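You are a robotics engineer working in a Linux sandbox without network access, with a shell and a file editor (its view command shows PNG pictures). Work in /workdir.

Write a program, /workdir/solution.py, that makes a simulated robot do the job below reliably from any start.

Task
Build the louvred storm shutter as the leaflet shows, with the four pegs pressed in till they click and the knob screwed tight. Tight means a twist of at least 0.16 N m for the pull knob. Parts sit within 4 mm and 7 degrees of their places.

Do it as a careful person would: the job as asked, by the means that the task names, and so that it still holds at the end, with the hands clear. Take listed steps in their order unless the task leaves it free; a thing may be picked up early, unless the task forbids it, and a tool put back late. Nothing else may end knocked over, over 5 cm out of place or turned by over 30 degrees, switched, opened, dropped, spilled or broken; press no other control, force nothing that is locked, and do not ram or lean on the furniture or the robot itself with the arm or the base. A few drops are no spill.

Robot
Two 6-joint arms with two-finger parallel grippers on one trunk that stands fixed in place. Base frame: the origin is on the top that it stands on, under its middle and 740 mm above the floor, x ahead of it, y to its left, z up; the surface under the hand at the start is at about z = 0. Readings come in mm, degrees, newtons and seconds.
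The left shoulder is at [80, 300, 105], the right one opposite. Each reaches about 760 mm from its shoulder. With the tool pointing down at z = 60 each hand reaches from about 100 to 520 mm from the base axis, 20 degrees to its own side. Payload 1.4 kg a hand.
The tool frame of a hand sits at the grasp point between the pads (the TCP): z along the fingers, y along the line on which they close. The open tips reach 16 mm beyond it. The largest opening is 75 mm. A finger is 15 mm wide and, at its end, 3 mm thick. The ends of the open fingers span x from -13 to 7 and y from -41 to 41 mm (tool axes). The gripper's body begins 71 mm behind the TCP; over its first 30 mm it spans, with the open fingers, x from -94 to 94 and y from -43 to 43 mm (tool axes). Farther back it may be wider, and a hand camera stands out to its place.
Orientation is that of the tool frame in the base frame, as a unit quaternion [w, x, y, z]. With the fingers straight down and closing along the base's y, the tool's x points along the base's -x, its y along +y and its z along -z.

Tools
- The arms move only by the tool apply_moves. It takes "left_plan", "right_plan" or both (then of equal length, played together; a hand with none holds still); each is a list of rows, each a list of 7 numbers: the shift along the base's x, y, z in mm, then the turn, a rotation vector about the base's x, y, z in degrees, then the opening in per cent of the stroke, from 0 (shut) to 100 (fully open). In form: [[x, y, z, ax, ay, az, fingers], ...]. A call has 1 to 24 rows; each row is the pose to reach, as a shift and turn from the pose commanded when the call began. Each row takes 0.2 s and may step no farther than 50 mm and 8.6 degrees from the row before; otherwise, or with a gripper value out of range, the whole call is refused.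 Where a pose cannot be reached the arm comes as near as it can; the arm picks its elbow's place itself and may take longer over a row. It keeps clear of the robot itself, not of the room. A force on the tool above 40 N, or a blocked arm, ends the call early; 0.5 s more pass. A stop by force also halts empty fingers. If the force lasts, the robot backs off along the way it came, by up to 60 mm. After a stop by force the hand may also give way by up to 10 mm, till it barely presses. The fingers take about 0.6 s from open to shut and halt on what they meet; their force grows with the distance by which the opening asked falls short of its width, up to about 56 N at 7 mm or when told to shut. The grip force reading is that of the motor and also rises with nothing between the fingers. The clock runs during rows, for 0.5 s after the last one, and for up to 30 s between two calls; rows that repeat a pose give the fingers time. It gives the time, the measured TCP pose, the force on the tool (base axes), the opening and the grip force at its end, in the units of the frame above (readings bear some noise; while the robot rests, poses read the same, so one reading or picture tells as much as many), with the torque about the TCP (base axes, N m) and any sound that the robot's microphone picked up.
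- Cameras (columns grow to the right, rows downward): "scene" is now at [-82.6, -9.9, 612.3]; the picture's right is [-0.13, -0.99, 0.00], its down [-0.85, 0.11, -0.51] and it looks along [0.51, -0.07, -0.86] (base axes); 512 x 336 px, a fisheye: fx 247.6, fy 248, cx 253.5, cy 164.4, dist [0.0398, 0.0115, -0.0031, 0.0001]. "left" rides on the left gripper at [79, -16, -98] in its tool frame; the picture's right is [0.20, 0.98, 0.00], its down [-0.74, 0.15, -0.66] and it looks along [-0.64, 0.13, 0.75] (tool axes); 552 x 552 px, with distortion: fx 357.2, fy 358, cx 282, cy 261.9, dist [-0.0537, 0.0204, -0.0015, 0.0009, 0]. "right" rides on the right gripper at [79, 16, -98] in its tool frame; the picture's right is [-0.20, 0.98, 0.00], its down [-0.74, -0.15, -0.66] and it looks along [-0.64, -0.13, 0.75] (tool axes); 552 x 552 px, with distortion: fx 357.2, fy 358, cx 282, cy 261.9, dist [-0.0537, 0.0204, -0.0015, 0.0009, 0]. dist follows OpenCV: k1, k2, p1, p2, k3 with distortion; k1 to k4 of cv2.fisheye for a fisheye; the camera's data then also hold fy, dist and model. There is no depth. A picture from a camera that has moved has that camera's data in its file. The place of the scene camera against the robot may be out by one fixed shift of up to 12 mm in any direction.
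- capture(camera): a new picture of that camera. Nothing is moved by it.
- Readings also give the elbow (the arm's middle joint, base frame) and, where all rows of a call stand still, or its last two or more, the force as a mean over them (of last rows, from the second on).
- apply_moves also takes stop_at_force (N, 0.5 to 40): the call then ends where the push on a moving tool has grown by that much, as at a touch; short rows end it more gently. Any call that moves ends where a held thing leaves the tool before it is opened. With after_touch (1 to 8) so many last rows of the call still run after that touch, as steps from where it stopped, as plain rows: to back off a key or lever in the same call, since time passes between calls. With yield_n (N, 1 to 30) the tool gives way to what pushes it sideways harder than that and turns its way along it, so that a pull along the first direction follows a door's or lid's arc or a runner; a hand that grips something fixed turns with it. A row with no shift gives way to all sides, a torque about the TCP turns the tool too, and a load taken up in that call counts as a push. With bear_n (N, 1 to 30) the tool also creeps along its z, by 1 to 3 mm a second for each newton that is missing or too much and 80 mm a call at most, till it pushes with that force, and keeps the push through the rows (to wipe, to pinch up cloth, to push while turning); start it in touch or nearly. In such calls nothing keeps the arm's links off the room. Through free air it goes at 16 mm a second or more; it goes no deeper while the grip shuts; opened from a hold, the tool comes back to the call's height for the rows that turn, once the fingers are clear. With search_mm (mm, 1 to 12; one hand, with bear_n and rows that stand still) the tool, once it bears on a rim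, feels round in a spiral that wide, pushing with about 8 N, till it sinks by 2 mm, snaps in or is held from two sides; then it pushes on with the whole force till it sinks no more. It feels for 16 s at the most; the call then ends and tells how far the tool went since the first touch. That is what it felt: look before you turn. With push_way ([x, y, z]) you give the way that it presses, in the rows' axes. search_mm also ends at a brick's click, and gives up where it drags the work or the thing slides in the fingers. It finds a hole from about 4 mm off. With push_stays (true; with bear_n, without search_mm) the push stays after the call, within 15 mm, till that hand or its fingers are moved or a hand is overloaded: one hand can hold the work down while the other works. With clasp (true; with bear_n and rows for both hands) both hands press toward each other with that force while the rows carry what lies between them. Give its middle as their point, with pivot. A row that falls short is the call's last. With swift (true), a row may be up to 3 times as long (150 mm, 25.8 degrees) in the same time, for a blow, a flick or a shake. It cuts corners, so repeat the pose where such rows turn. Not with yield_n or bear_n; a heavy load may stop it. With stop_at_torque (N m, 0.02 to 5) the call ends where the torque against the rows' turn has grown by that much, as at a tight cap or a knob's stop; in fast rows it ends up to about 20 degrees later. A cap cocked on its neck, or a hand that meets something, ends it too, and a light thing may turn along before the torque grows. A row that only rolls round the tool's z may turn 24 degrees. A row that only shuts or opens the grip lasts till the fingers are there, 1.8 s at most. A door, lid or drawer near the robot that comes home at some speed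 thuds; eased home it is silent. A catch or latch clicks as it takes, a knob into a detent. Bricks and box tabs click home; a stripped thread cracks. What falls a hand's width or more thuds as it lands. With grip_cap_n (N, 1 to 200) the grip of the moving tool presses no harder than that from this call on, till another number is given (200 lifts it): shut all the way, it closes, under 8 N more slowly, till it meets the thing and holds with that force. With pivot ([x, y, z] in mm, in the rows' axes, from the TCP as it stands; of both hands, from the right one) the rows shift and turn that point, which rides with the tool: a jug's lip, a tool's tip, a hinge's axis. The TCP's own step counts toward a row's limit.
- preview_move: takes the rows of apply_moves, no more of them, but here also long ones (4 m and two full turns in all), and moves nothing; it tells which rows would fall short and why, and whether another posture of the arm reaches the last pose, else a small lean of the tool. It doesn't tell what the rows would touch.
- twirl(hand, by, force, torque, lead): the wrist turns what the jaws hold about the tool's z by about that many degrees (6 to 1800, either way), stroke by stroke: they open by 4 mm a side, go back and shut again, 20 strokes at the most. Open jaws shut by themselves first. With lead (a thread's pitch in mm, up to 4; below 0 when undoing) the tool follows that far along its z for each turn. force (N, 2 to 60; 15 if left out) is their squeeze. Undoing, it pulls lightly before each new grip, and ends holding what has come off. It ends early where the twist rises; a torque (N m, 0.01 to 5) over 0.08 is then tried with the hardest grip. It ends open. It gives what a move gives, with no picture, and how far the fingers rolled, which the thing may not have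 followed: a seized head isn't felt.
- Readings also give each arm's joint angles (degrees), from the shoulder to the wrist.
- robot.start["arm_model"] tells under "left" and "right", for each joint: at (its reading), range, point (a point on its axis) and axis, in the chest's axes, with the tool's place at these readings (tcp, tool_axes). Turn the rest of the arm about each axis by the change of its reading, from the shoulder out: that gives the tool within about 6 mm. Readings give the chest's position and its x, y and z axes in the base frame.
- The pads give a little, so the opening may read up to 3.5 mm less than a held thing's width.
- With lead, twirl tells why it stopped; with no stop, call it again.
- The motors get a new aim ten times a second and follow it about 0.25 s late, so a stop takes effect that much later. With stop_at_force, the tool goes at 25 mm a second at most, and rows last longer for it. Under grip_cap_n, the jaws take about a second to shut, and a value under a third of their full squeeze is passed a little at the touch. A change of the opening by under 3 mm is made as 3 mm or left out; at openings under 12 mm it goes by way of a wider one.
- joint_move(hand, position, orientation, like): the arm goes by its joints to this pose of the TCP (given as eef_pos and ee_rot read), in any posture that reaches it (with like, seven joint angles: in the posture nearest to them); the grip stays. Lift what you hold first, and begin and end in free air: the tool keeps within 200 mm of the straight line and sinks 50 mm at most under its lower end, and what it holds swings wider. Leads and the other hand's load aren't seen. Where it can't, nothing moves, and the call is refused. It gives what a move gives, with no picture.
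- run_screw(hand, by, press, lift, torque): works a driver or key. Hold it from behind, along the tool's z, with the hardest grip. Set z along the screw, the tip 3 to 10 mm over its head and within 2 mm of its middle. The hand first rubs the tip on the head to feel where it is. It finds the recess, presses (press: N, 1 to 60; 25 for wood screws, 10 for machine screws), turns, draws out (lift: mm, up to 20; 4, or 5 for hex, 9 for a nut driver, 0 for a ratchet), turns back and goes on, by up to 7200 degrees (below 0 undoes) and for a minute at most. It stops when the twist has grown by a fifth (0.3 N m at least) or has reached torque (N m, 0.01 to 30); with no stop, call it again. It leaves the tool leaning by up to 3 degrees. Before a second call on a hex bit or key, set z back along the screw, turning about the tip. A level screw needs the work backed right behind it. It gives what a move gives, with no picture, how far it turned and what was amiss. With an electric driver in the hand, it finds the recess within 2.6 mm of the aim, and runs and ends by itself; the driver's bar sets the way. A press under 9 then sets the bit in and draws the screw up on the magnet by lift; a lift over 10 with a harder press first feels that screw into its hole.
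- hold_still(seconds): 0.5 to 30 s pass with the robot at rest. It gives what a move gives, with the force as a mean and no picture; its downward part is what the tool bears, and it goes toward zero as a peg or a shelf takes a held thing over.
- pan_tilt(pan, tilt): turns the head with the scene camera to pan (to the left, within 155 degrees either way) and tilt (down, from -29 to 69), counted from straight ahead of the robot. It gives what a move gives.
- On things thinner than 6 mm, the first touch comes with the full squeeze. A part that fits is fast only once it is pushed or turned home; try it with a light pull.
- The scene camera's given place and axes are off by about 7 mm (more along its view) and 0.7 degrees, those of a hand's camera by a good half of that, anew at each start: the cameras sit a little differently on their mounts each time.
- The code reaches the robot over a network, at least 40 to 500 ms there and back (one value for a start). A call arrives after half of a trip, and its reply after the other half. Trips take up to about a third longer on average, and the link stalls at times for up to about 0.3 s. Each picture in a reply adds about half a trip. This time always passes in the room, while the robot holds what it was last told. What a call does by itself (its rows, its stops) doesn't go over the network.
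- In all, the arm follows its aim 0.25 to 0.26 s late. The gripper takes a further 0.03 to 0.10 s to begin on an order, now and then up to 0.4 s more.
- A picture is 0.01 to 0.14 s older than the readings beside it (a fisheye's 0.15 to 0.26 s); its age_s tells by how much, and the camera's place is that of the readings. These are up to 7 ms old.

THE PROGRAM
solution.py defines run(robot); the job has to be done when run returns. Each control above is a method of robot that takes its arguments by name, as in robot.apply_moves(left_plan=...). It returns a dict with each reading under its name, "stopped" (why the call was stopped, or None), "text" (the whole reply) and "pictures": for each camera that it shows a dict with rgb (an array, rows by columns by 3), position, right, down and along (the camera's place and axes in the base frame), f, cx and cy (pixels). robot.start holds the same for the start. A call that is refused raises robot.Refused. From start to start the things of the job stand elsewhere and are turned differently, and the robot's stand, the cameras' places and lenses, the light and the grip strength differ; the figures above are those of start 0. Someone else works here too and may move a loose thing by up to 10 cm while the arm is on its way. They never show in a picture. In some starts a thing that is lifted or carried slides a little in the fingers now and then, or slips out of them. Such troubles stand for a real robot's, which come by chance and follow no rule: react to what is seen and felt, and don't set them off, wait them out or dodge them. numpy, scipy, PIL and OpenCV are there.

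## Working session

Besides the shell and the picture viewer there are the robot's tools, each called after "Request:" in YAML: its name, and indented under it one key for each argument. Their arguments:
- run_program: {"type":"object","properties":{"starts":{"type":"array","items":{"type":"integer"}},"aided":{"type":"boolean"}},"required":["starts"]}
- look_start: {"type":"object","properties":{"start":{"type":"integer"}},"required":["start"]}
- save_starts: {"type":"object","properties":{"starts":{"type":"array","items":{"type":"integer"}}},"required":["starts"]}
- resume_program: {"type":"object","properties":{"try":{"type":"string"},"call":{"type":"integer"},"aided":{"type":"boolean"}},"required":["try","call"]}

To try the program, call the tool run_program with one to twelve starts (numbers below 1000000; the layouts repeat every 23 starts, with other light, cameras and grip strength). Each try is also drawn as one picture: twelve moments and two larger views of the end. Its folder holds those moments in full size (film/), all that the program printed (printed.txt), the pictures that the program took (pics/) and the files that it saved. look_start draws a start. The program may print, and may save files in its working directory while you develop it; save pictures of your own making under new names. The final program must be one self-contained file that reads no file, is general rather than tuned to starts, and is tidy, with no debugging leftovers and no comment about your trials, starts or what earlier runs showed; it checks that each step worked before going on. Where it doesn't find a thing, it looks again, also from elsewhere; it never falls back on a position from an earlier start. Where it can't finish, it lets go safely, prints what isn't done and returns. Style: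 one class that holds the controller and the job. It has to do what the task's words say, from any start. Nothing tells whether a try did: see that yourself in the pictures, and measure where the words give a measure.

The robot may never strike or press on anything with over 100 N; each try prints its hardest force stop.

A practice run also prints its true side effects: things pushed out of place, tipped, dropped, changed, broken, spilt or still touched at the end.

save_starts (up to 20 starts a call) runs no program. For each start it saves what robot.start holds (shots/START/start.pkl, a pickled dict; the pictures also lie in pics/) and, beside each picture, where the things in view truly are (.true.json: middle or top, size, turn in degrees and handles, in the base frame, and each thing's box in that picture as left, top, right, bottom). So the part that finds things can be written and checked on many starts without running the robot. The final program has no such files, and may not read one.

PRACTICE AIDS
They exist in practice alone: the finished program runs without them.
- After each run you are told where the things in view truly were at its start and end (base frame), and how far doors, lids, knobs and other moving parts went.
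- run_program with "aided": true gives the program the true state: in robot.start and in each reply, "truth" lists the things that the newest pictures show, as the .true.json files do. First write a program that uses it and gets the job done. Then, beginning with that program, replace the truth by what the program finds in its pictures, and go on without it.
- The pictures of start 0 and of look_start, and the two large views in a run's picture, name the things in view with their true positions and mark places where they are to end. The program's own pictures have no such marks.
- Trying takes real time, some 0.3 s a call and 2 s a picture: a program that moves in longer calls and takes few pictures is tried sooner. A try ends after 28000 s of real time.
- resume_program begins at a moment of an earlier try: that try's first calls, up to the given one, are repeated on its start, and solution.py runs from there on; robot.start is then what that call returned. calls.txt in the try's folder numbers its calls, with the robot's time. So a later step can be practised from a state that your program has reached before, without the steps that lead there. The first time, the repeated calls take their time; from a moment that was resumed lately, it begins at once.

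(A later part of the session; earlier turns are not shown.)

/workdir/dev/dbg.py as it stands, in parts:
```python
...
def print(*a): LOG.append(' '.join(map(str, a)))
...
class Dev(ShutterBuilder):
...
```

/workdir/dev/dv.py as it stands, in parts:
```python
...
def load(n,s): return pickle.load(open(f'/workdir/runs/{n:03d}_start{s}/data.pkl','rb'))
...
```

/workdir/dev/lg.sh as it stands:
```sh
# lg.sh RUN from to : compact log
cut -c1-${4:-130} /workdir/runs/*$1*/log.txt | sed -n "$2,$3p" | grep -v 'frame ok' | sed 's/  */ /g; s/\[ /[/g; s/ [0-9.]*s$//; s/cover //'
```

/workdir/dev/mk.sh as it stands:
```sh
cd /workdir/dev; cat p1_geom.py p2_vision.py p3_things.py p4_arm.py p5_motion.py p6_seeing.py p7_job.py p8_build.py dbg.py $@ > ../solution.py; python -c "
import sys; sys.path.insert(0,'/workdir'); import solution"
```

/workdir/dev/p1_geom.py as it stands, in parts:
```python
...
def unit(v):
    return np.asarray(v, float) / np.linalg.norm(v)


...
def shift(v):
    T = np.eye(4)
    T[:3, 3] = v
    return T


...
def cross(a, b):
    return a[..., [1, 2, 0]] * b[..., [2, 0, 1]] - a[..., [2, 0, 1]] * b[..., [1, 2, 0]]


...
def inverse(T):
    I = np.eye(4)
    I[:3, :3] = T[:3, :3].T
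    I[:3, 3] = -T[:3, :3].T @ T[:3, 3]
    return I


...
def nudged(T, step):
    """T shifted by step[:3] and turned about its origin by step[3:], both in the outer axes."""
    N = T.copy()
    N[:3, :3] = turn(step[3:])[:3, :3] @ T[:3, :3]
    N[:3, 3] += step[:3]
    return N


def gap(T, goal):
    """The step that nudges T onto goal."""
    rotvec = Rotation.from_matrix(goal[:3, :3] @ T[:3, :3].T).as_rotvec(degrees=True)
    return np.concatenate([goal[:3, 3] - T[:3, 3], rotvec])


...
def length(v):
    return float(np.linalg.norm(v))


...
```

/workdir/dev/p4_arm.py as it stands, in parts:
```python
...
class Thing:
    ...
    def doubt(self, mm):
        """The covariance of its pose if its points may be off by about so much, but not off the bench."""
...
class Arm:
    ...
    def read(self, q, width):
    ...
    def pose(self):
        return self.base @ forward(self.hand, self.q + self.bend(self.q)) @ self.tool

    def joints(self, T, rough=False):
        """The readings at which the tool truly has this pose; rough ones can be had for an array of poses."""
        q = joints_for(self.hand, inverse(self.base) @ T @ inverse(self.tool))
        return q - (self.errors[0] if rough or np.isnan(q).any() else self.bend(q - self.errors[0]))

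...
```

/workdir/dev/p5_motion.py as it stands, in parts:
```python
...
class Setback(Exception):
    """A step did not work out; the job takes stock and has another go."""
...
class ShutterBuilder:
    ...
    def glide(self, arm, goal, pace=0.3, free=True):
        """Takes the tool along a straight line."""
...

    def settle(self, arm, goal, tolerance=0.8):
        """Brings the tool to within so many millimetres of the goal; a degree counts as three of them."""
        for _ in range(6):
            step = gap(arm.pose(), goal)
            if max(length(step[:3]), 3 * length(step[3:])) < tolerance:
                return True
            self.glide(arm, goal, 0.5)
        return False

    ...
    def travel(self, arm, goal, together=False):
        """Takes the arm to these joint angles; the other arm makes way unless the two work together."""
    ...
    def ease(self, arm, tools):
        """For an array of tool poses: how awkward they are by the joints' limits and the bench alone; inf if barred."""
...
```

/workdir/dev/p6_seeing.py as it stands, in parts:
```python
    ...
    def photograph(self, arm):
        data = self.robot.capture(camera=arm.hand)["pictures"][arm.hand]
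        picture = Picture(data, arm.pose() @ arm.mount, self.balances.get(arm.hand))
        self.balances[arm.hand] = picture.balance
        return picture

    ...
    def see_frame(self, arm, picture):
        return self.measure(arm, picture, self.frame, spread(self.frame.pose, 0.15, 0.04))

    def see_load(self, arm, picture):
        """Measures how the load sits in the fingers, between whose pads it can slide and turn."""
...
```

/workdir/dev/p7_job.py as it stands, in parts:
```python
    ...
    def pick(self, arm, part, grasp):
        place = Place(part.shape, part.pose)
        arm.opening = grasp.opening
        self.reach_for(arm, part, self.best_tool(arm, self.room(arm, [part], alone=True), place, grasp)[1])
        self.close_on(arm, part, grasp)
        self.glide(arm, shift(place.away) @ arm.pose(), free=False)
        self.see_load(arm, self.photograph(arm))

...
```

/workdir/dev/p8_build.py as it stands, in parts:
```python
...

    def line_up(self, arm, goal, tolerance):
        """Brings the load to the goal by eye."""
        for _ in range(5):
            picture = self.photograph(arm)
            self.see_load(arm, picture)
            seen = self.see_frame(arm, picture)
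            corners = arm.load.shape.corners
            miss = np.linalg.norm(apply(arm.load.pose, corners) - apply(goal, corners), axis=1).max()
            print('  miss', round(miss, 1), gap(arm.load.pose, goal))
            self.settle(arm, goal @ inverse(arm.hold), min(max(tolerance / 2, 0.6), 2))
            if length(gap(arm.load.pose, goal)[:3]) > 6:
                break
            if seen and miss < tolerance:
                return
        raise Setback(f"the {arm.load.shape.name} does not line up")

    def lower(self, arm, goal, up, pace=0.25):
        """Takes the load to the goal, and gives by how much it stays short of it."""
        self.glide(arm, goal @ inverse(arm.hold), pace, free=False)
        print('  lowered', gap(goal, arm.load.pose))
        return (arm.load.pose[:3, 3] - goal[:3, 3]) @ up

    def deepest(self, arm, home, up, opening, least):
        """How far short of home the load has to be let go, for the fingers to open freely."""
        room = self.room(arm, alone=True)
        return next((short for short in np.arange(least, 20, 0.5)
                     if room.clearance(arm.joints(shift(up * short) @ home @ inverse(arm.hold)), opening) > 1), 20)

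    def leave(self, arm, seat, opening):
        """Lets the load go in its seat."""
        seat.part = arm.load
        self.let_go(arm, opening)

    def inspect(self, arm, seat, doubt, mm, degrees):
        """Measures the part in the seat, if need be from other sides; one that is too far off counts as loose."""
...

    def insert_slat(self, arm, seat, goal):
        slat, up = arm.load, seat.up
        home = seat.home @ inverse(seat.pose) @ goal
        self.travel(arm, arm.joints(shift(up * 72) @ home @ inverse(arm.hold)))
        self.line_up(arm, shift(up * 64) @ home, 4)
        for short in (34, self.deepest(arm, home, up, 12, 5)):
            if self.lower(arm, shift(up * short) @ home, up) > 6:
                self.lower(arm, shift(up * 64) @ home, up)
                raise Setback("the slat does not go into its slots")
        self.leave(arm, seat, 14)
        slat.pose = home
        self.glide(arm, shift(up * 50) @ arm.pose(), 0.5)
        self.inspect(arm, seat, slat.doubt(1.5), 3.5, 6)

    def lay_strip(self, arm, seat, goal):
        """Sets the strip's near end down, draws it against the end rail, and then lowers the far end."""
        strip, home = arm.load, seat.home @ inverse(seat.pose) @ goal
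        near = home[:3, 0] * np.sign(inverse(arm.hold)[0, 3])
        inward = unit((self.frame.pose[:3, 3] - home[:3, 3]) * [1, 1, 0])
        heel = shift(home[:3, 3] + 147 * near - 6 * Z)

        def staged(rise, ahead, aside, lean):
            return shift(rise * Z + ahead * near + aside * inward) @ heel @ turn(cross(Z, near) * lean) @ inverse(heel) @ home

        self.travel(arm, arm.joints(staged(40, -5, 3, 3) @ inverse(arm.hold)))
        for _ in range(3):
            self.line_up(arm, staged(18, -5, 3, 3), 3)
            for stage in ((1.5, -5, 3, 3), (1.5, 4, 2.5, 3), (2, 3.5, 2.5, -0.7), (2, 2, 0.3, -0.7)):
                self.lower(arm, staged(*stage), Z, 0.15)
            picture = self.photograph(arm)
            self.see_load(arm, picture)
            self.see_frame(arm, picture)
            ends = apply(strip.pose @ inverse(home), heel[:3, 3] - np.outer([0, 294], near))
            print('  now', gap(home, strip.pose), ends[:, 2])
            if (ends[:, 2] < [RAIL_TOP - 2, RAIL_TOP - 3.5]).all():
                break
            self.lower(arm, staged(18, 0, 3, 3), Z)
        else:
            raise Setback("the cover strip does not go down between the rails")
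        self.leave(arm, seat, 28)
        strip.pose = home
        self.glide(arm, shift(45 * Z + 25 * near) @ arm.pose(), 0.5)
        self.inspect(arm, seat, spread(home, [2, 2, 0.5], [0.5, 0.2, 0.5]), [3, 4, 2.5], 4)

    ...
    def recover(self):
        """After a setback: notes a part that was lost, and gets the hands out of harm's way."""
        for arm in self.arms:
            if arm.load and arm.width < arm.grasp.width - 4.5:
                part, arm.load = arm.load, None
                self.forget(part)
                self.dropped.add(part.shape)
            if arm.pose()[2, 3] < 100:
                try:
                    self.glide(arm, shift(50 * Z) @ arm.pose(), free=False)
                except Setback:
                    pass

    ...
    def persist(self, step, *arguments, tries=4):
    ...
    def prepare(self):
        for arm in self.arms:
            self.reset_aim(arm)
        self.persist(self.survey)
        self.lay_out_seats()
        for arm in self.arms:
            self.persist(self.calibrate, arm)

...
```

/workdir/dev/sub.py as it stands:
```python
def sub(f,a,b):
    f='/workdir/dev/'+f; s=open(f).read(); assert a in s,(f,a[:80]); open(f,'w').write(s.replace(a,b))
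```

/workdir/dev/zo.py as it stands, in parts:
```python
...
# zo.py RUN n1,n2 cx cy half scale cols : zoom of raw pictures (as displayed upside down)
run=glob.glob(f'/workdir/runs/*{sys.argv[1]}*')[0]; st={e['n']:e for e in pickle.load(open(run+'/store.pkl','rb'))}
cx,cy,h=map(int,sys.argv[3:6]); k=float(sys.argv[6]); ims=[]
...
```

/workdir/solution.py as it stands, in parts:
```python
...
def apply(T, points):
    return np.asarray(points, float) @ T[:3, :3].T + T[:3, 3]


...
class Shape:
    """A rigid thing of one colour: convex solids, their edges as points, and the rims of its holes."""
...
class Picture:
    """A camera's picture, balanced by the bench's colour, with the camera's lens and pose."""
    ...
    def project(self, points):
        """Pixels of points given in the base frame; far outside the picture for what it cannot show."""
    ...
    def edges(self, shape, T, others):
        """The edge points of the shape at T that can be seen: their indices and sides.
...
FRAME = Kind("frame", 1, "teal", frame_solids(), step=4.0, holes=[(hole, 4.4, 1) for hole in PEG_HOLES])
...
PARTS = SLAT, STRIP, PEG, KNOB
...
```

```bash
cd /workdir/dev; cat ds.py; python ds.py 029_start16 13-16 2 1.0; grep -n "frame" /workdir/runs/029_start16/log.txt | head -30; sed -n 30,50p /workdir/runs/029_start16/moves.txt | cut -c1-220
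```

```text
import sys,glob,cv2,numpy as np
# ds.py RUN[_startS] n1,n2,.. cols scale
run=glob.glob(f'/workdir/runs/*{sys.argv[1]}*')[0]
ns=[]
for a in sys.argv[2].split(','):
    a=[int(x) for x in a.split('-')]; ns+=range(a[0],a[-1]+1)
k=float(sys.argv[4]) if len(sys.argv)>4 else .6; cols=int(sys.argv[3]) if len(sys.argv)>3 else 3
ims=[cv2.resize(cv2.imread(f'{run}/d{n:03d}.jpg'),None,fx=k,fy=k,interpolation=cv2.INTER_AREA) for n in ns]
H=max(i.shape[0] for i in ims);W=max(i.shape[1] for i in ims)
ims=[cv2.copyMakeBorder(i,0,H-i.shape[0],0,W-i.shape[1],0) for i in ims]
while len(ims)%cols: ims.append(ims[0]*0)
cv2.imwrite('/workdir/v/a.png',np.vstack([np.hstack(ims[i:i+cols]) for i in range(0,len(ims),cols)]))
1:  survey [('leaflet', [599.0, 118.0]), ('frame', [321.0, 94.0]), ('cover strip', [304.0, -170.0]), ('cover strip', [312.0, -226.0]), ('peg', [440.0, -302.0]), ('peg', [498.0, -280.0]), ('peg', [282.0, -422.0]), ('peg', [474.0, -100.0]), ('knob', [504.0, -390.0]), ('peg block', [304.0, -292.0]), ('rack of slats', [334.0, 440.0])]
2:   #2 l frame ok n658 0.99/1.0 x1 d [ 2.8 -1.1 -0.1  1.8 -3.9 -2.4] 0.4s
3:   #3 l frame ok n717 0.93/0.9 x1 d [-1.8 -3.4  2.6 -0.4 -0.1 -0. ] 0.3s
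4:   #4 l frame ok n799 0.93/0.9 x1 d [-0.5 -1.9  2.2 -0.7  0.7  0.1] 0.3s
5:   #5 r frame ok n811 0.97/1.0 x1 d [ -9.4 -20.4 -11.5  -2.5   1.4   1.3] 0.4s
6:   #6 r frame ok n762 0.91/0.9 x1 d [ 1.   2.   4.   0.5 -0.2 -0.1] 0.2s
7:   #7 r frame ok n664 0.86/0.8 x1 d [ 3.7 -0.7  2.4 -0.1 -0.1 -0.2] 0.3s
10:   #8 l frame ok n208 0.92/0.9 x1 d [-4.5  2.4 -1.2  0.2  0.6  0.2] 0.2s
13:   #9 l frame ok n797 0.97/1.0 x1 d [-0.3  2.5 -2.3  0.5  0.2  0.1] 0.4s
21:   #13 l frame ok n549 0.96/1.0 x1 d [-0.4 -0.3  0.4 -0.1  0.  -0.1] 0.1s
24:   #14 l frame ok n554 0.97/1.0 x1 d [ 0.1  1.3 -0.3  0.2  0.   0.1] 0.2s
32:   #15 l frame ok n531 0.95/1.0 x1 d [ 0.1  0.1  0.7  0.  -0.  -0.1] 0.2s
35:   #16 l frame ok n504 0.91/0.9 x1 d [ 0.2 -0.5  0.  -0.2 -0.1  0.1] 0.2s
43:   #17 l frame ok n528 0.95/1.0 x1 d [-0.3  0.8  0.4  0.1  0.1 -0. ] 0.2s
46:   #18 l frame ok n530 0.95/1.0 x1 d [ 0.3  0.3  0.3 -0.  -0.1  0.1] 0.2s
54:   #19 l frame ok n534 0.94/1.0 x1 d [ 0.1 -0.3  0.2 -0.1 -0.  -0. ] 0.1s
57:   #20 l frame ok n529 0.96/1.0 x1 d [-0.3  0.7 -0.1  0.1  0.1  0. ] 0.2s
t174.9 l rows7 q[ 60.2  11.9 111.7  71.4 138.2  51.3] lead[-0.7 -0.5  1.7 -4.4 -0.   0.7] p[273.3 166.2  77.2] F[0.2, -6.5, 5.5] w5.0 
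t177.9 l rows10 q[ 61.3  15.  104.5  75.7 136.5  55. ] lead[ 0.3  1.  -1.2  1.6 -1.   1. ] p[276.9 143.7  86.7] F[-0.6, 6.0, -2.2] w5.0 
t181.0 l rows11 q[ 60.8  12.7  96.   86.  136.6  54.4] lead[-0.1 -1.4 -1.5  1.9  1.2 -0.6] p[276.5 143.  134.8] F[0.1, 0.8, -3.0] w5.0 
t182.9 l rows4 q[ 61.7  15.9 102.   78.1 136.1  55.6] lead[ 0.3  0.8  0.8 -1.3 -0.7  0.9] p[276.2 138.8  93.1] F[0.2, -1.5, 1.0] w5.0 
t185.3 l rows3 q[ 61.7  15.3 104.3  76.2 136.3  55.1] lead[ 0.3 -1.8  1.1 -1.5  1.4 -0.8] p[274.6 142.3  85.7] F[1.7, -5.2, 0.4] w5.0 
t188.5 l rows7 q[ 60.2  12.1 111.8  71.4 138.5  51.3] lead[-0.6 -0.9  2.  -4.5 -0.   0.8] p[273.8 166.4  76.4] F[0.4, -7.8, 6.1] w5.0 
t191.5 l rows10 q[ 61.3  15.  104.4  76.  136.7  55.1] lead[ 0.4  0.8 -1.   1.4 -0.9  1. ] p[277.1 143.9  87.4] F[-0.4, 6.2, -2.1] w5.0 
t194.6 l rows11 q[ 60.7  12.7  95.6  86.6 136.8  54.4] lead[ 0.  -1.5 -1.2  1.6  1.3 -0.4] p[277.  143.6 137. ] F[0.7, -0.8, -3.7] w5.0 
t196.4 l rows4 q[ 61.7  15.6 102.5  77.9 136.4  55.7] lead[ 0.4  1.   0.7 -1.2 -0.7  0.9] p[276.2 140.1  92.8] F[1.2, 0.9, 2.3] w5.0 
t198.8 l rows3 q[ 61.8  14.9 104.7  75.6 136.6  55.3] lead[ 0.4 -1.6  0.9 -1.2  1.3 -0.8] p[275.  142.2  85.7] F[2.1, -6.8, 0.1] w5.0 
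t202.1 l rows7 q[ 60.4  11.6 112.5  70.8 138.9  50.9] lead[-0.6 -0.4  1.4 -3.9 -0.2  1.2] p[273.8 167.4  76.4] F[-0.3, -8.1, 6.7] w5.0 
t205.1 l rows10 q[ 61.4  14.6 104.8  75.6 136.8  55.2] lead[ 0.5  1.2 -1.1  1.6 -0.7  0.9] p[277.  144.   87.5] F[-0.4, 6.7, -1.6] w5.0 
t208.2 l rows11 q[ 60.8  12.4  96.   86.2 136.9  54.6] lead[ 0.  -1.6 -1.2  1.6  1.3 -0.5] p[276.8 143.6 136.5] F[-0.6, -1.1, -3.2] w5.0 
```

View /workdir/v/a.png

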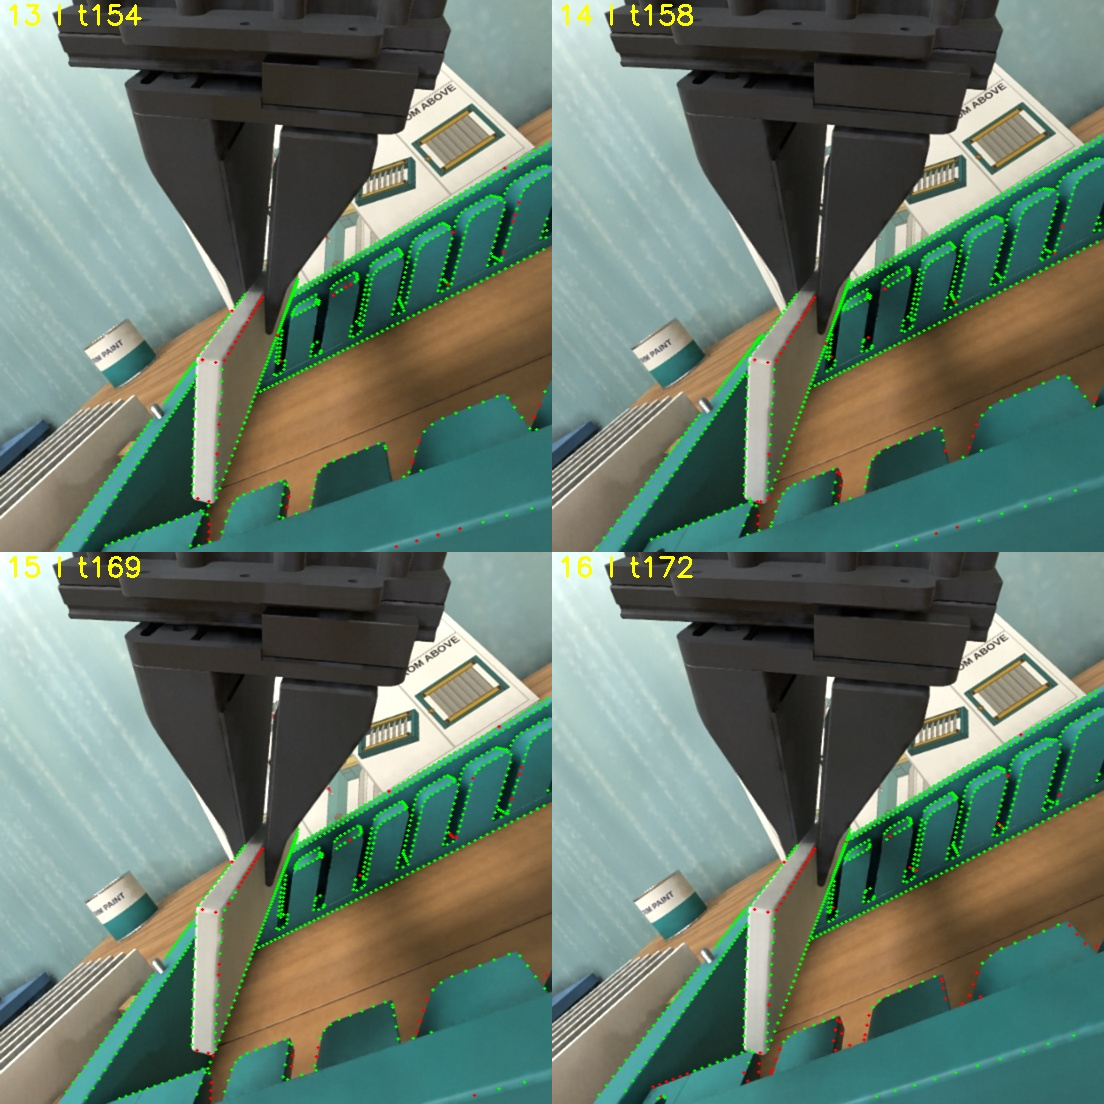

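```bash
cd /workdir/dev; sh lg.sh 029_start12 1 200 | tail -42; sh lg.sh 029_start7 1 400 | grep -E "slat [0-9]|lowered|seated|SETBACK|plan.*Lh|plan.*Rh" | head -70
```

```text
 #11 l slat ok n194 0.92/0.9 x1 d [0.2 -0.4 0.1 -0.1 0.1 -0.1]
 #12 l slat* ok n111 0.90/0.8 x1 d [-1.5 -0.1 1.2 0.1 0.2 -0. ]
 plan @[415. 293.]>Lh>@[317. 128.] t120
 #13 l slat* ok n106 0.85/0.8 x1 d [-0.7 0.4 -0.3 0.1 0.3 0.4]
 miss 8.4 [0.6 5.12 -4.3 0.3 -0.51 -0.78]
 #14 l slat* ok n102 0.82/0.9 x1 d [-0.2 0.1 -0.1 -0. 0.1 0.1]
 miss 2.0 [0.78 0.95 1.31 0.21 -0.11 -0.08]
 lowered [1.54 -1.33 6.91 0.42 -0.49 -0.9 ]
 lowered [0.58 1.33 -0.63 -0.37 0.07 0.2 ]
SETBACK the slat does not go into its slots
slat 1 t141 call50
 plan @[317. 94.]>Lh>@[317. 128.] t141
 #15 l slat* ok n108 0.87/1.0 x1 d [-0.2 0.3 -0.3 0. 0.3 0.3]
 miss 8.4 [-0.17 4.47 -5.95 0.17 -0.34 -0.41]
 #16 l slat* ok n106 0.85/1.0 x1 d [-0. 0.1 -0.1 -0.1 0.1 0.1]
 miss 3.1 [0.84 1.47 1.77 0.13 -0.35 0.09]
 lowered [0.76 -1.84 6. -0.1 -0.57 -0.74]
 lowered [4.39 -10.64 14.72 -2.52 -2.17 -1.58]
 lowered [0.43 20.08 -0.36 3.83 0.74 1.27]
SETBACK the slat does not go into its slots
slat 1 t154 call58
 plan @[317. 113.]>Lh>@[317. 128.] t154
 #17 l slat* NO n55 0.44/0.4 x13 d [0.4 0.4 -0.4 0.1 0.2 0.4]
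 #17 l slat* NO n67 0.54/0.4 x25 d [1.2 -0.2 0.1 -0. 0.5 0.5]
SETBACK the left camera does not make out the slat in the hand
slat 1 t156 call60
 plan @[317. 110.]>Lh>@[317. 128.] t156
 #18 l slat* NO n63 0.51/0.3 x13 d [1.5 0.2 -0.1 0.1 0.1 0.2]
 #18 l slat* NO n64 0.52/0.4 x25 d [1. 0.3 -0.2 0.1 1.1 1.3]
SETBACK the left camera does not make out the slat in the hand
 ~~~~~~^^^^^^^^^^^^^^^^^
 File "solution.py", line 1634, in insert_slat
 self.line_up(arm, shift(up * 64) @ home, 4)
 ~~~~~~~~~~~~^^^^^^^^^^^^^^^^^^^^^^^^^^^^^^^
 File "solution.py", line 1580, in line_up
 self.see_load(arm, picture)
 ~~~~~~~~~~~~~^^^^^^^^^^^^^^
 File "solution.py", line 1114, in see_load
 raise Setback(f"the {arm.hand} camera does not make out the {arm.load.shape.name} in the hand")
<run_path>.Setback: the left camera does not make out the slat in the hand

END t 158.7
slat 1 t89 call28
 plan @[339. 83.]>Rh>@[310. -76.] t129
 lowered [2.8 -0.47 4.24 0.22 -0.75 -0.12]
 lowered [-0.04 -8. 10.13 -0.33 -0.33 0.09]
 lowered [-1.33 0.9 -2.49 -0.33 0.3 -0.13]
SETBACK the slat does not go into its slots
slat 1 t152 call60
 plan @[308. -110.]>Rh>@[310. -76.] t152
 lowered [1. -0.67 1. 0.06 0.04 0.17]
 lowered [2.35 -2.25 3.48 0.23 -0.19 -0.3 ]
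 seated [-0.02 -0.53 -0.38 0.68 -0.08 -0.4 ]
slat 2 t166 call70
 plan @[339. 111.]>Rh>@[310. -110.] t204
 lowered [1.35 -0.82 2.4 -0.11 -0.44 -0.23]
 lowered [1.62 -1.03 1.26 -0.01 -0.55 -0.19]
 seated [-0.12 -0.33 -1.23 0.67 -0.01 0.04]
slat 3 t221 call98
 plan @[340. 142.]>Rh>@[310. -144.] t247
 lowered [0.42 -0.84 0.35 -0.06 -0.03 -0.25]
 lowered [1.13 -0.9 0.97 -0.05 -0.18 -0.39]
 seated [-0.02 -0.33 0.11 0.25 0. 0.03]
slat 4 t266 call119
 plan @[337. 175.]>Lh>R3>@[310. -178.] t289
 plan @[344. 46.]>Rh>@[310. -178.] t313
 lowered [3.68 -1.38 7.9 0.76 -0.78 -0.56]
 lowered [-0.33 0.83 -1.48 -0.06 0.1 0.18]
SETBACK the slat does not go into its slots
slat 4 t331 call154
 plan @[309. -212.]>Rh>@[310. -178.] t331
 lowered [0.49 -0.21 0.54 0.07 -0.16 0.05]
 lowered [1.28 -0.39 0.02 -0.13 -0.42 -0.15]
 seated [-0.14 -0.54 -0.71 0.69 -0. 0.05]
slat 5 t345 call163
 plan @[337. 207.]>Lh>R3>@[309. -212.] t372
 plan @[343. 45.]>Rh>@[309. -212.] t403
 lowered [-1.34 3.08 10.68 2.51 1.35 -1.41]
 lowered [-0.18 1.08 0.88 -0.23 -0.2 0.32]
SETBACK the slat does not go into its slots
slat 5 t420 call203
 plan @[310. -247.]>Rh>@[309. -212.] t420
 lowered [-0.09 3.3 11.92 2.39 0.57 -1.2 ]
 lowered [0.19 1.14 0.43 -0.04 -0.18 0.13]
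SETBACK the slat does not go into its slots
slat 5 t434 call211
 plan @[310. -247.]>Rh>@[309. -212.] t434
 lowered [1.07 1.59 12.45 2.27 0.14 -1.34]
 lowered [-0.2 -2.45 -2.19 -1.16 0.02 0.01]
SETBACK the slat does not go into its slots
slat 5 t448 call218
 plan @[309. -250.]>Rh>@[309. -212.] t448
 lowered [0.71 -0.1 1.11 0.1 -0.21 -0. ]
 lowered [1.35 -0.6 0.55 -0.01 -0.35 -0.02]
 seated [-0.22 -0.58 -0.52 0.59 0.09 -0.02]
slat 6 t462 call227
 plan @[337. 237.]>Lh>R4>@[309. -246.] t492
 plan @[348. 47.]>Rh>@[309. -246.] t518
 lowered [-4.6 3.88 10.92 2.61 1.8 -1.55]
 lowered [-1.13 -1.17 22.63 4.34 2.53 -4.39]
 lowered [0.68 0.23 -0.94 -0.19 0.04 -0.08]
SETBACK the slat does not go into its slots
slat 6 t540 call264
 plan @[310. -281.]>Rh>@[309. -246.] t540
 lowered [2.66 -0.75 0.5 -0.02 -0.9 -0.14]
 lowered [4.56 -4.74 4.28 -0.23 -0.8 -0.58]
 lowered [0.06 1.14 -0.71 -0.22 -0.29 0.41]
SETBACK the slat does not go into its slots
slat 6 t558 call272
 plan @[310. -281.]>Rh>@[309. -246.] t558
 lowered [0.57 -0.75 -0.32 -0.04 -0.45 0.06]
 lowered [3.16 -4.78 4.51 0.12 -0.58 -0.51]
```

View /workdir/runs/029_start12/film.png

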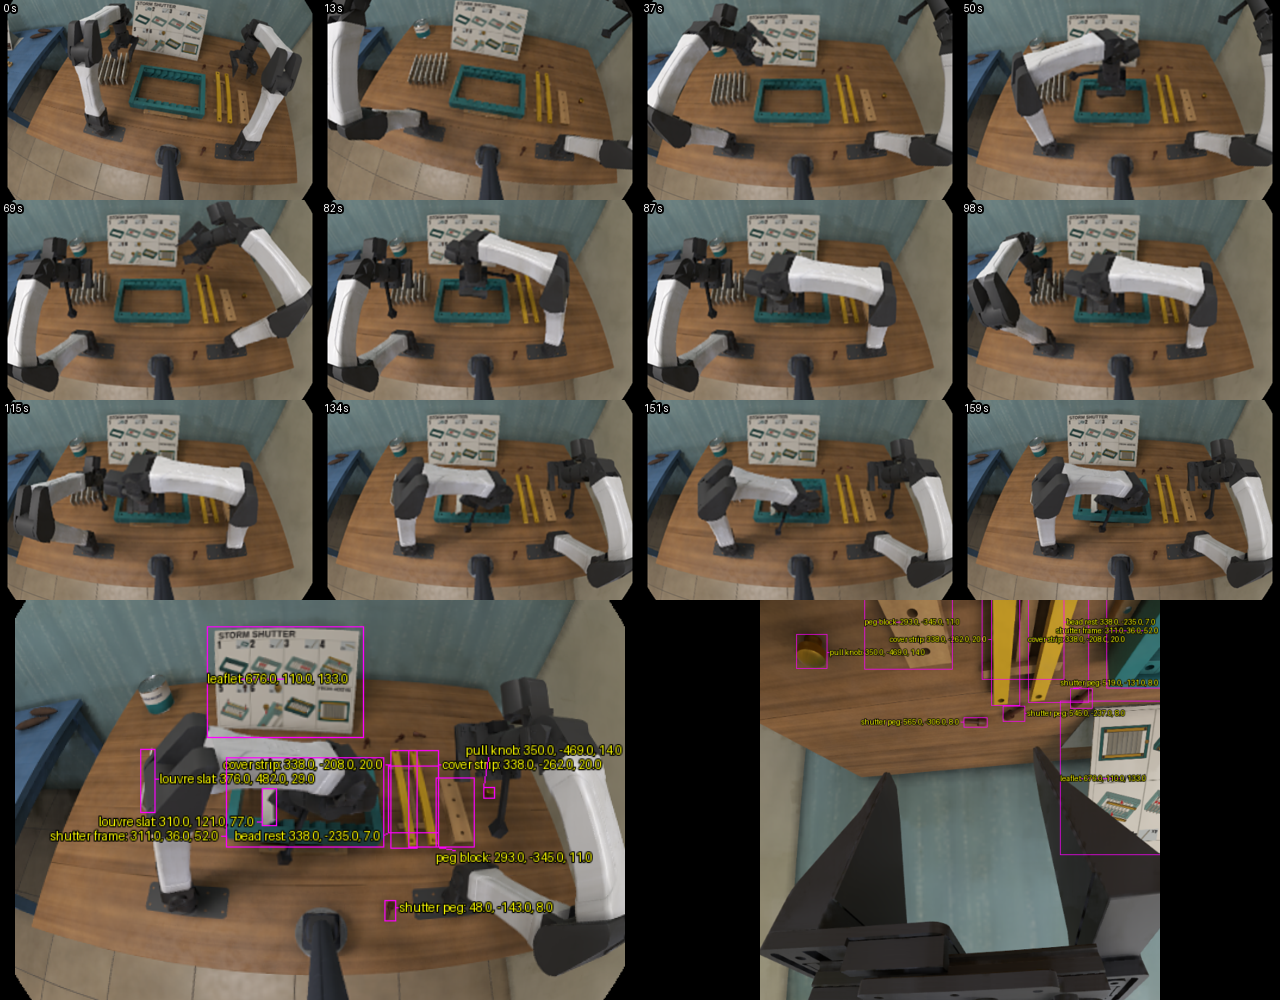

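```bash
cd /workdir/dev; cat zo.py; cat off.py; cat > fz.py <<'E'
# fz.py RUN n[,n] x0 y0 x1 y1 scale : zoom with thin projected edges of the logged fits (picture turned by 180 deg)
import sys,glob,pickle; sys.path.insert(0,'/workdir')
from solution import *
run=glob.glob(f'/workdir/runs/*{sys.argv[1]}*')[0]; st={s['n']:s for s in pickle.load(open(run+'/store.pkl','rb'))}
x0,y0,x1,y1,k=map(int,sys.argv[3:8]); out=[]
K={x.name:x for x in (FRAME,*PARTS)}
for n in map(int,sys.argv[2].split(',')):
    s=st[n]; im=cv2.resize(s['data']['rgb'][::-1,::-1,::-1][y0:y1,x0:x1].copy(),None,fx=k,fy=k,interpolation=cv2.INTER_CUBIC)
    for m in s['meas']:
        if m['name'] not in K: continue
        p=Picture(s['data'],m['cam'],s['balance']); sh=Shape('white',K[m['name']].solids,0.5) if m['name']=='slat' else K[m['name']]
        i,_=p.edges(sh,m['fit'],[]); px=551-p.project(apply(m['fit'],sh.points[i]))
        for x in (px-[x0,y0]+.5)*k-.5: cv2.circle(im,tuple(np.round(x*8).astype(int).tolist()),6,(0,0,255) if m['name']!='frame' else (0,255,0),-1,cv2.LINE_AA,3)
    out.append(im)
cv2.imwrite('/workdir/v/a.png',np.hstack(out))
E
python fz.py 029_start16 12,14 170 270 320 520 4
```

```text
import sys,glob,cv2,numpy as np,pickle
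# zo.py RUN n1,n2 cx cy half scale cols : zoom of raw pictures (as displayed upside down)
run=glob.glob(f'/workdir/runs/*{sys.argv[1]}*')[0]; st={e['n']:e for e in pickle.load(open(run+'/store.pkl','rb'))}
cx,cy,h=map(int,sys.argv[3:6]); k=float(sys.argv[6]); ims=[]
for n in map(int,sys.argv[2].split(',')):
    im=np.clip((st[n]['data']['rgb'][::-1,::-1,::-1]/255.)**.75*300,0,255).astype(np.uint8); im=cv2.copyMakeBorder(im,200,200,200,200,0)[200+cy-h:200+cy+h,200+cx-h:200+cx+h]
    im=cv2.resize(im,None,fx=k,fy=k,interpolation=cv2.INTER_CUBIC); cv2.putText(im,str(n),(5,24),0,.8,(0,255,255),2); ims.append(im)
c=int(sys.argv[7]) if len(sys.argv)>7 else 3
while len(ims)%c: ims.append(ims[0]*0)
cv2.imwrite('/workdir/v/a.png',np.vstack([np.hstack(ims[i:i+c]) for i in range(0,len(ims),c)]))
# offline harness: loads the dev parts
import pickle,glob,json,os,sys,time
for f in ('p1_geom','p2_vision','p3_things','p4_arm'): pass
exec(''.join(open(f'/workdir/dev/{f}.py').read() for f in ('p1_geom','p2_vision','p3_things','p4_arm','p5_motion','p6_seeing','p7_job','p8_build')))
np.set_printoptions(precision=2,suppress=True,linewidth=170)
class FakeRobot:
    Refused=KeyError
    def __init__(s,q): s.start={h+'_joint angles':np.insert(q,2,0) for h in HANDS}; s.start.update({h+'_width':75. for h in HANDS}); s.start['text']=''
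def grid(ims,cols,out='/workdir/v/a.png'):
    ims=list(ims)
    H=max(i.shape[0] for i in ims);W=max(i.shape[1] for i in ims)
    ims=[cv2.copyMakeBorder(i,0,H-i.shape[0],0,W-i.shape[1],0) for i in ims]
    while len(ims)%cols: ims.append(ims[0]*0)
    cv2.imwrite(out,np.vstack([np.hstack(ims[i:i+cols]) for i in range(0,len(ims),cols)]))
def mapimage(b,pics,k=.6):
    best=np.ones(MAP.shape[:2]); im=np.zeros(MAP.shape,np.float32)
    for p in pics:
        px=p.project(MAP+12*Z); off=np.abs(2*px/(p.size-1)-1).max(-1); u=off<best; best[u]=off[u]; im[u]=p.sample(p.rgb,px)[u]
    im=np.clip(im[...,::-1]*1.3,0,255).astype(np.uint8)
    for t in b.things:
        if t.shape in (TRUNK,FRAME): continue
        for so in t.shape.solids[:1 if t.shape is LEAFLET else 9]:
            P=(apply(t.pose,so)[:,1::-1]-MAP[0,0,1::-1])/CELL
            cv2.polylines(im,[cv2.convexHull((P*8).astype(np.int32))],True,(0,255,0) if t.shape is not PEG else (255,255,0),1,cv2.LINE_AA,3)
    c=int((b.frame.pose[1,3]+1100)/2); im=im[:,max(c-390,0):c+300]
    return cv2.resize(im[::-1,::-1],None,fx=k,fy=k,interpolation=cv2.INTER_AREA)

SH={k.name:k for k in (FRAME,SLAT,STRIP,PEG,KNOB,RACK,BLOCK,REST,LEAFLET)}; SH.update(trunk=TRUNK,wall=WALL,holder=HOLDER,battens=BATTENS,stud=STUD)
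def layout(n):
    b=ShutterBuilder(FakeRobot(RAISED)); L=pickle.load(open(f'/workdir/dev/lay{n}.pkl','rb')); b.bench=L[-1][1]
    b.things=[Thing(SH[k],T) for k,T in L[:-1]]; b.frame=b.all_of(FRAME)[0]; b.lay_out_seats()
    for a in b.arms: a.errors*=0
    if b.all_of(RACK): b.unpack(b.all_of(RACK)[0])
    return b
def chain_text(b,chain):
    o=[]
    for c in chain[1:-1]:
        if isinstance(c,Place): o.append('@')
        else:
            gs=chain[0].kind.grasps; o.append(c[0].hand[0].upper()+str(gs.index(c[1]) if c[1] in gs else 'h'))
    return '>'.join(o)
```

View /workdir/v/a.png

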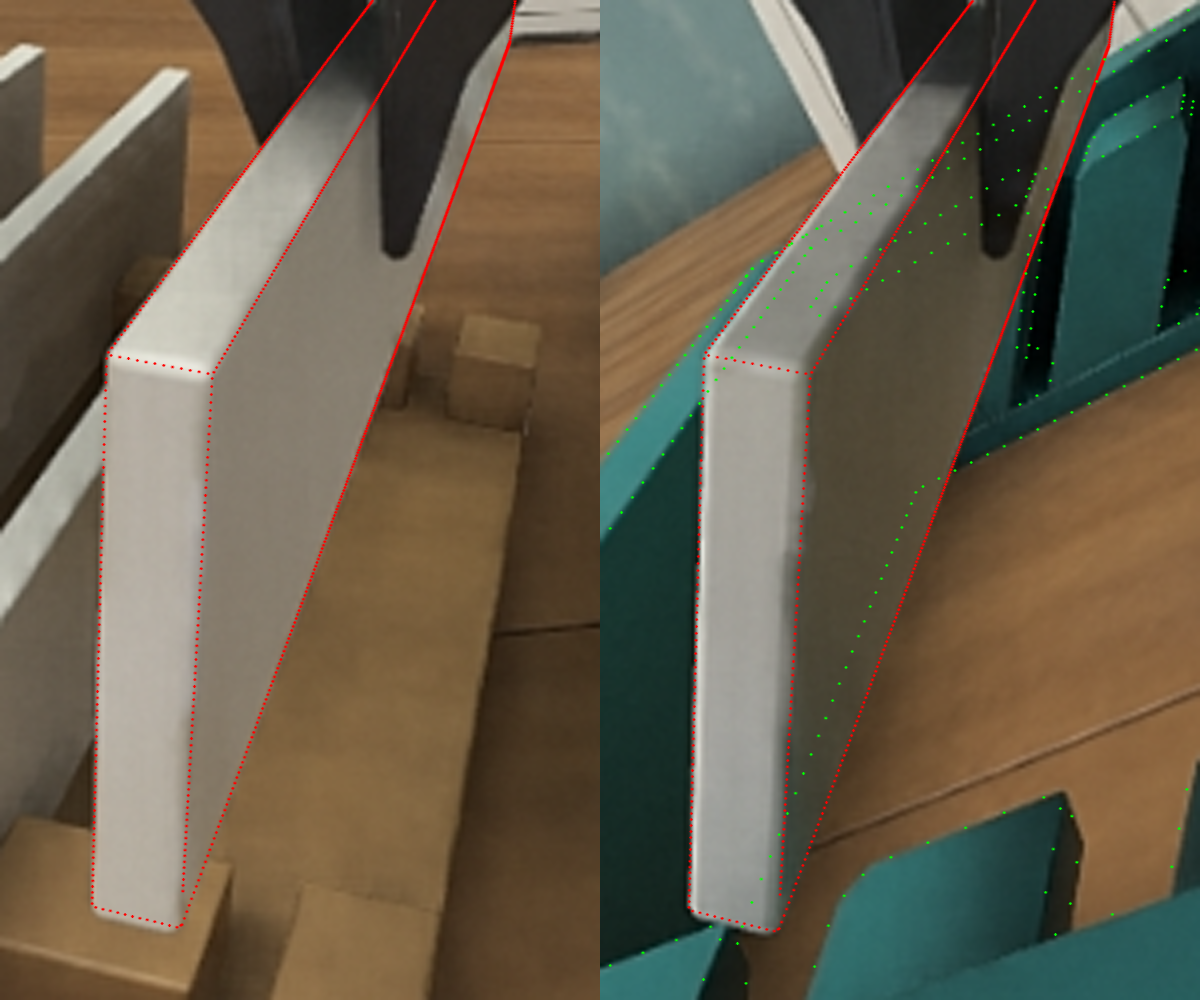

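```bash
cd /workdir/dev; python - <<'E'
from sub import sub
s=open('p8_build.py').read()
a=s.index('    def insert_slat'); b=s.index('    def lay_strip')
s=s[:a]+'''    def insert_slat(self, arm, seat, goal):
        """Dips one end of the slat between the rails and draws it against its rail, so that the other end clears."""
        slat, up = arm.load, seat.up
        home = seat.home @ inverse(seat.pose) @ goal
        under = -home[:3, 1] * np.sign(home[2, 1])

        def staged(end, short, ahead, lean, sink):
            return nudged(home, np.append(short * up + ahead * end + sink * under, lean * cross(up, end)))

        ends = np.outer([1, -1], home[:3, 0] * np.sign(inverse(arm.hold)[0, 3]))
        end = min(ends, key=lambda end: self.ease(arm, staged(end, 72, -3, 5, 1) @ inverse(arm.hold)) - end @ ends[0] / 2)
        self.travel(arm, arm.joints(staged(end, 72, -3, 5, 1) @ inverse(arm.hold)))
        for _ in range(3):
            self.line_up(arm, staged(end, 68, -3, 5, 1), 6)
            for stage in ((56, -3, 5, 1), (56, 5.5, 5, 1), (46, 4, 0, 1.5), (30, 0.5, 0, 0.5)):
                self.lower(arm, staged(end, *stage), up, 0.2)
            self.sight(arm)
            shorts = (apply(slat.pose @ inverse(home), home[:3, 3] + 98 * ends) - home[:3, 3]) @ up
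            print('  now', gap(home, slat.pose), shorts)
            if shorts.max() < 39:
                break
            self.lower(arm, staged(end, 68, 0, 0, 0), up)
        else:
            raise Setback("the slat does not go into its slots")
        self.lower(arm, shift(up * self.deepest(arm, home, up, 12, 8)) @ home, up)
        self.leave(arm, seat, 14)
        slat.pose = home
        self.rise(arm, 50)
        self.inspect(arm, seat, slat.doubt(1.5), 3.5, 6)

'''+s[b:]
s=s.replace('''    def line_up(self, arm, goal, tolerance):
        """Brings the load to the goal by eye."""
        for _ in range(5):
            picture = self.photograph(arm)
            self.see_load(arm, picture)
            seen = self.see_frame(arm, picture)
''','''    def sight(self, arm):
        """Measures the load against the frame; gives whether the frame was made out."""
        picture = self.photograph(arm)
        self.see_load(arm, picture)
        return self.see_frame(arm, picture) is not None

    def line_up(self, arm, goal, tolerance):
        """Brings the load to the goal by eye."""
        for _ in range(5):
            seen = self.sight(arm)
''')
s=s.replace('''            picture = self.photograph(arm)
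            self.see_load(arm, picture)
            self.see_frame(arm, picture)
''','''            self.sight(arm)
''')
s=s.replace("self.glide(arm, shift(50 * Z) @ arm.pose(), free=False)","self.rise(arm, 50)")
open('p8_build.py','w').write(s)
sub('p5_motion.py','''    def settle(self''','''    def rise(self, arm, mm):
        """Lifts the tool as steeply as it can go without pushing on either pad."""
        across = arm.pose()[:3, 1]
        self.glide(arm, shift(mm * unit(Z - across * across[2])) @ arm.pose(), 0.4, free=False)

    def settle(self''')
sub('p7_job.py',"self.glide(arm, shift(place.away) @ arm.pose(), free=False)","self.rise(arm, length(place.away))")
E
cat > x12.py <<'E'
def _b(s):
    if not s.seats: s.prepare()
    for seat in s.seats[:7]:
        if not seat.done: s.persist(s.fill, seat)
Dev.build = _b
E
sh mk.sh x12.py
```

```text
(no output)
```

Request:
run_program:
  starts: [16,12,7]

```text
start 16: the program ran to its end; ended at 663 s after 284 calls; force stops 0; side effects: none; picture: runs/030_start16/film.png
truly, at the start (base frame, mm): louvre slat middle [369.0, 521.0, 29.0], turned -114.0 degrees; louvre slat middle [356.0, 492.0, 29.0], turned -114.0 degrees; louvre slat middle [344.0, 464.0, 29.0], turned -114.0 degrees; louvre slat middle [331.0, 436.0, 29.0], turned -114.0 degrees; louvre slat middle [318.0, 407.0, 29.0], turned -114.0 degrees; louvre slat middle [306.0, 379.0, 29.0], turned -114.0 degrees; louvre slat middle [293.0, 351.0, 29.0], turned -114.0 degrees; cover strip middle [286.0, -169.0, 20.0], turned -3.0 degrees; cover strip middle [283.0, -223.0, 20.0], turned -3.0 degrees; shutter peg middle [261.0, -411.0, 8.0], turned 129.0 degrees; shutter peg middle [495.0, -276.0, 8.0], turned -51.0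 degrees; shutter peg middle [432.0, -320.0, 8.0], turned -15.0 degrees; shutter peg middle [468.0, -95.0, 8.0], turned 154.0 degrees; pull knob middle [487.0, -390.0, 14.0], turned 19.0 degrees; peg block middle [293.0, -295.0, 11.0], turned -90.0 degrees; bead rest middle [285.0, -196.0, 7.0], turned -93.0 degrees
truly, at the end (base frame, mm): louvre slat middle [312.0, -12.0, 23.0], turned -90.0 degrees; louvre slat middle [311.0, 22.0, 23.0], turned -90.0 degrees; louvre slat middle [312.0, 56.0, 23.0], turned -90.0 degrees; louvre slat middle [311.0, 90.0, 23.0], turned -90.0 degrees; louvre slat middle [311.0, 124.0, 23.0], turned -90.0 degrees; louvre slat middle [311.0, 158.0, 23.0], turned -90.0 degrees; louvre slat middle [311.0, 192.0, 23.0], turned -90.0 degrees; cover strip middle [286.0, -169.0, 20.0], turned -3.0 degrees; cover strip middle [283.0, -223.0, 20.0], turned -3.0 degrees; shutter peg middle [261.0, -411.0, 8.0], turned 129.0 degrees; shutter peg middle [495.0, -276.0, 8.0], turned -51.0 degrees; shutter peg middle [432.0, -320.0, 8.0], turned -15.0 degrees; shutter peg middle [468.0, -95.0, 8.0], turned 154.0 degrees; pull knob middle [487.0, -390.0, 14.0], turned 19.0 degrees; bead rest middle [285.0, -196.0, 7.0], turned -93.0 degrees; shutter frame middle [312.0, 90.0, 30.0], turned -90.0 degrees
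slat 1 t95 call29
slat 2 t164 call59
slat 3 t216 call83
slat 4 t286 call115
slat 5 t369 call153
slat 6 t458 call193
slat 7 t557 call240
END t 661.9

start 12: the program ran to its end; ended at 683 s after 332 calls; force stops 0; side effects: none; picture: runs/030_start12/film.png
truly, at the start (base frame, mm): louvre slat middle [376.0, 482.0, 29.0], turned -79.0 degrees; louvre slat middle [382.0, 451.0, 29.0], turned -79.0 degrees; louvre slat middle [388.0, 421.0, 29.0], turned -79.0 degrees; louvre slat middle [394.0, 390.0, 29.0], turned -79.0 degrees; louvre slat middle [399.0, 360.0, 29.0], turned -79.0 degrees; louvre slat middle [405.0, 329.0, 29.0], turned -79.0 degrees; louvre slat middle [411.0, 299.0, 29.0], turned -79.0 degrees; cover strip middle [338.0, -208.0, 20.0], turned 0.0 degrees; cover strip middle [338.0, -262.0, 20.0], turned 0.0 degrees; shutter peg middle [565.0, -306.0, 8.0], turned -106.0 degrees; shutter peg middle [545.0, -237.0, 8.0], turned 46.0 degrees; shutter peg middle [519.0, -131.0, 8.0], turned 69.0 degrees; shutter peg middle [48.0, -143.0, 8.0], turned -112.0 degrees; pull knob middle [350.0, -469.0, 14.0], turned 147.0 degrees; slat holder middle [394.0, 390.0, 11.0], turned -79.0 degrees; bead rest middle [338.0, -235.0, 7.0], turned -90.0 degrees
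truly, at the end (base frame, mm): louvre slat middle [312.0, -62.0, 23.0], turned -90.0 degrees; louvre slat middle [313.0, -28.0, 23.0], turned -90.0 degrees; louvre slat middle [314.0, 6.0, 23.0], turned -90.0 degrees; louvre slat middle [312.0, 40.0, 23.0], turned -90.0 degrees; louvre slat middle [313.0, 74.0, 23.0], turned -90.0 degrees; louvre slat middle [312.0, 108.0, 23.0], turned -90.0 degrees; louvre slat middle [313.0, 142.0, 23.0], turned -90.0 degrees; cover strip middle [338.0, -208.0, 20.0], turned 0.0 degrees; cover strip middle [338.0, -262.0, 20.0], turned 0.0 degrees; shutter peg middle [48.0, -143.0, 8.0], turned -112.0 degrees; pull knob middle [350.0, -469.0, 14.0], turned 147.0 degrees; bead rest middle [338.0, -235.0, 7.0], turned -90.0 degrees; shutter frame middle [313.0, 40.0, 30.0], turned -90.0 degrees; peg block middle [293.0, -345.0, 11.0], turned -90.0 degrees; leaflet middle [676.0, 110.0, 133.0], turned -94.0 degrees
slat 1 t80 call27
slat 2 t139 call53
slat 3 t187 call79
SETBACK the slat is not in its seat
slat 3 t283 call127
slat 4 t313 call147
SETBACK the slat is not where it was
slat 4 t352 call167
slat 5 t418 call203
slat 6 t510 call246
slat 7 t597 call291
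END t 682.2

start 7: the program ran to its end; ended at 603 s after 301 calls; force stops 0; side effects: none; picture: runs/030_start7/film.png
truly, at the start (base frame, mm): louvre slat middle [340.0, 280.0, 29.0], turned -90.0 degrees; louvre slat middle [340.0, 249.0, 29.0], turned -90.0 degrees; louvre slat middle [340.0, 218.0, 29.0], turned -90.0 degrees; louvre slat middle [340.0, 187.0, 29.0], turned -90.0 degrees; louvre slat middle [340.0, 156.0, 29.0], turned -90.0 degrees; louvre slat middle [341.0, 125.0, 29.0], turned -90.0 degrees; louvre slat middle [341.0, 94.0, 29.0], turned -90.0 degrees; cover strip middle [310.0, -417.0, 20.0], turned -2.0 degrees; cover strip middle [308.0, -471.0, 20.0], turned -2.0 degrees; shutter peg middle [136.0, -584.0, 8.0], turned -94.0 degrees; shutter peg middle [509.0, -240.0, 8.0], turned -63.0 degrees; shutter peg middle [549.0, -534.0, 8.0], turned 166.0 degrees; pull knob middle [431.0, -534.0, 14.0], turned -7.0 degrees; slat holder middle [340.0, 187.0, 11.0], turned -90.0 degrees; shutter frame middle [313.0, -160.0, 30.0], turned -90.0 degrees; bead rest middle [309.0, -444.0, 7.0], turned -92.0 degrees
truly, at the end (base frame, mm): louvre slat middle [312.0, -262.0, 23.0], turned -90.0 degrees; louvre slat middle [312.0, -228.0, 23.0], turned -90.0 degrees; louvre slat middle [311.0, -194.0, 23.0], turned -90.0 degrees; louvre slat middle [312.0, -160.0, 23.0], turned -90.0 degrees; louvre slat middle [312.0, -126.0, 23.0], turned -90.0 degrees; louvre slat middle [312.0, -92.0, 23.0], turned -90.0 degrees; louvre slat middle [312.0, -58.0, 23.0], turned -90.0 degrees; cover strip middle [310.0, -417.0, 20.0], turned -2.0 degrees; cover strip middle [308.0, -471.0, 20.0], turned -2.0 degrees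; shutter peg middle [136.0, -584.0, 8.0], turned -94.0 degrees; bead rest middle [309.0, -444.0, 7.0], turned -92.0 degrees; shutter frame middle [312.0, -160.0, 30.0], turned -90.0 degrees; slat holder middle [340.0, 187.0, 11.0], turned -90.0 degrees; peg block middle [293.0, -545.0, 11.0], turned -90.0 degrees; leaflet middle [667.0, -162.0, 133.0], turned -88.0 degrees
slat 1 t84 call28
slat 2 t138 call56
slat 3 t196 call86
SETBACK the right arm was stopped: out of reach
slat 3 t206 call89
slat 4 t282 call132
slat 5 t363 call177
slat 6 t446 call222
slat 7 t520 call257
END t 602.5
```

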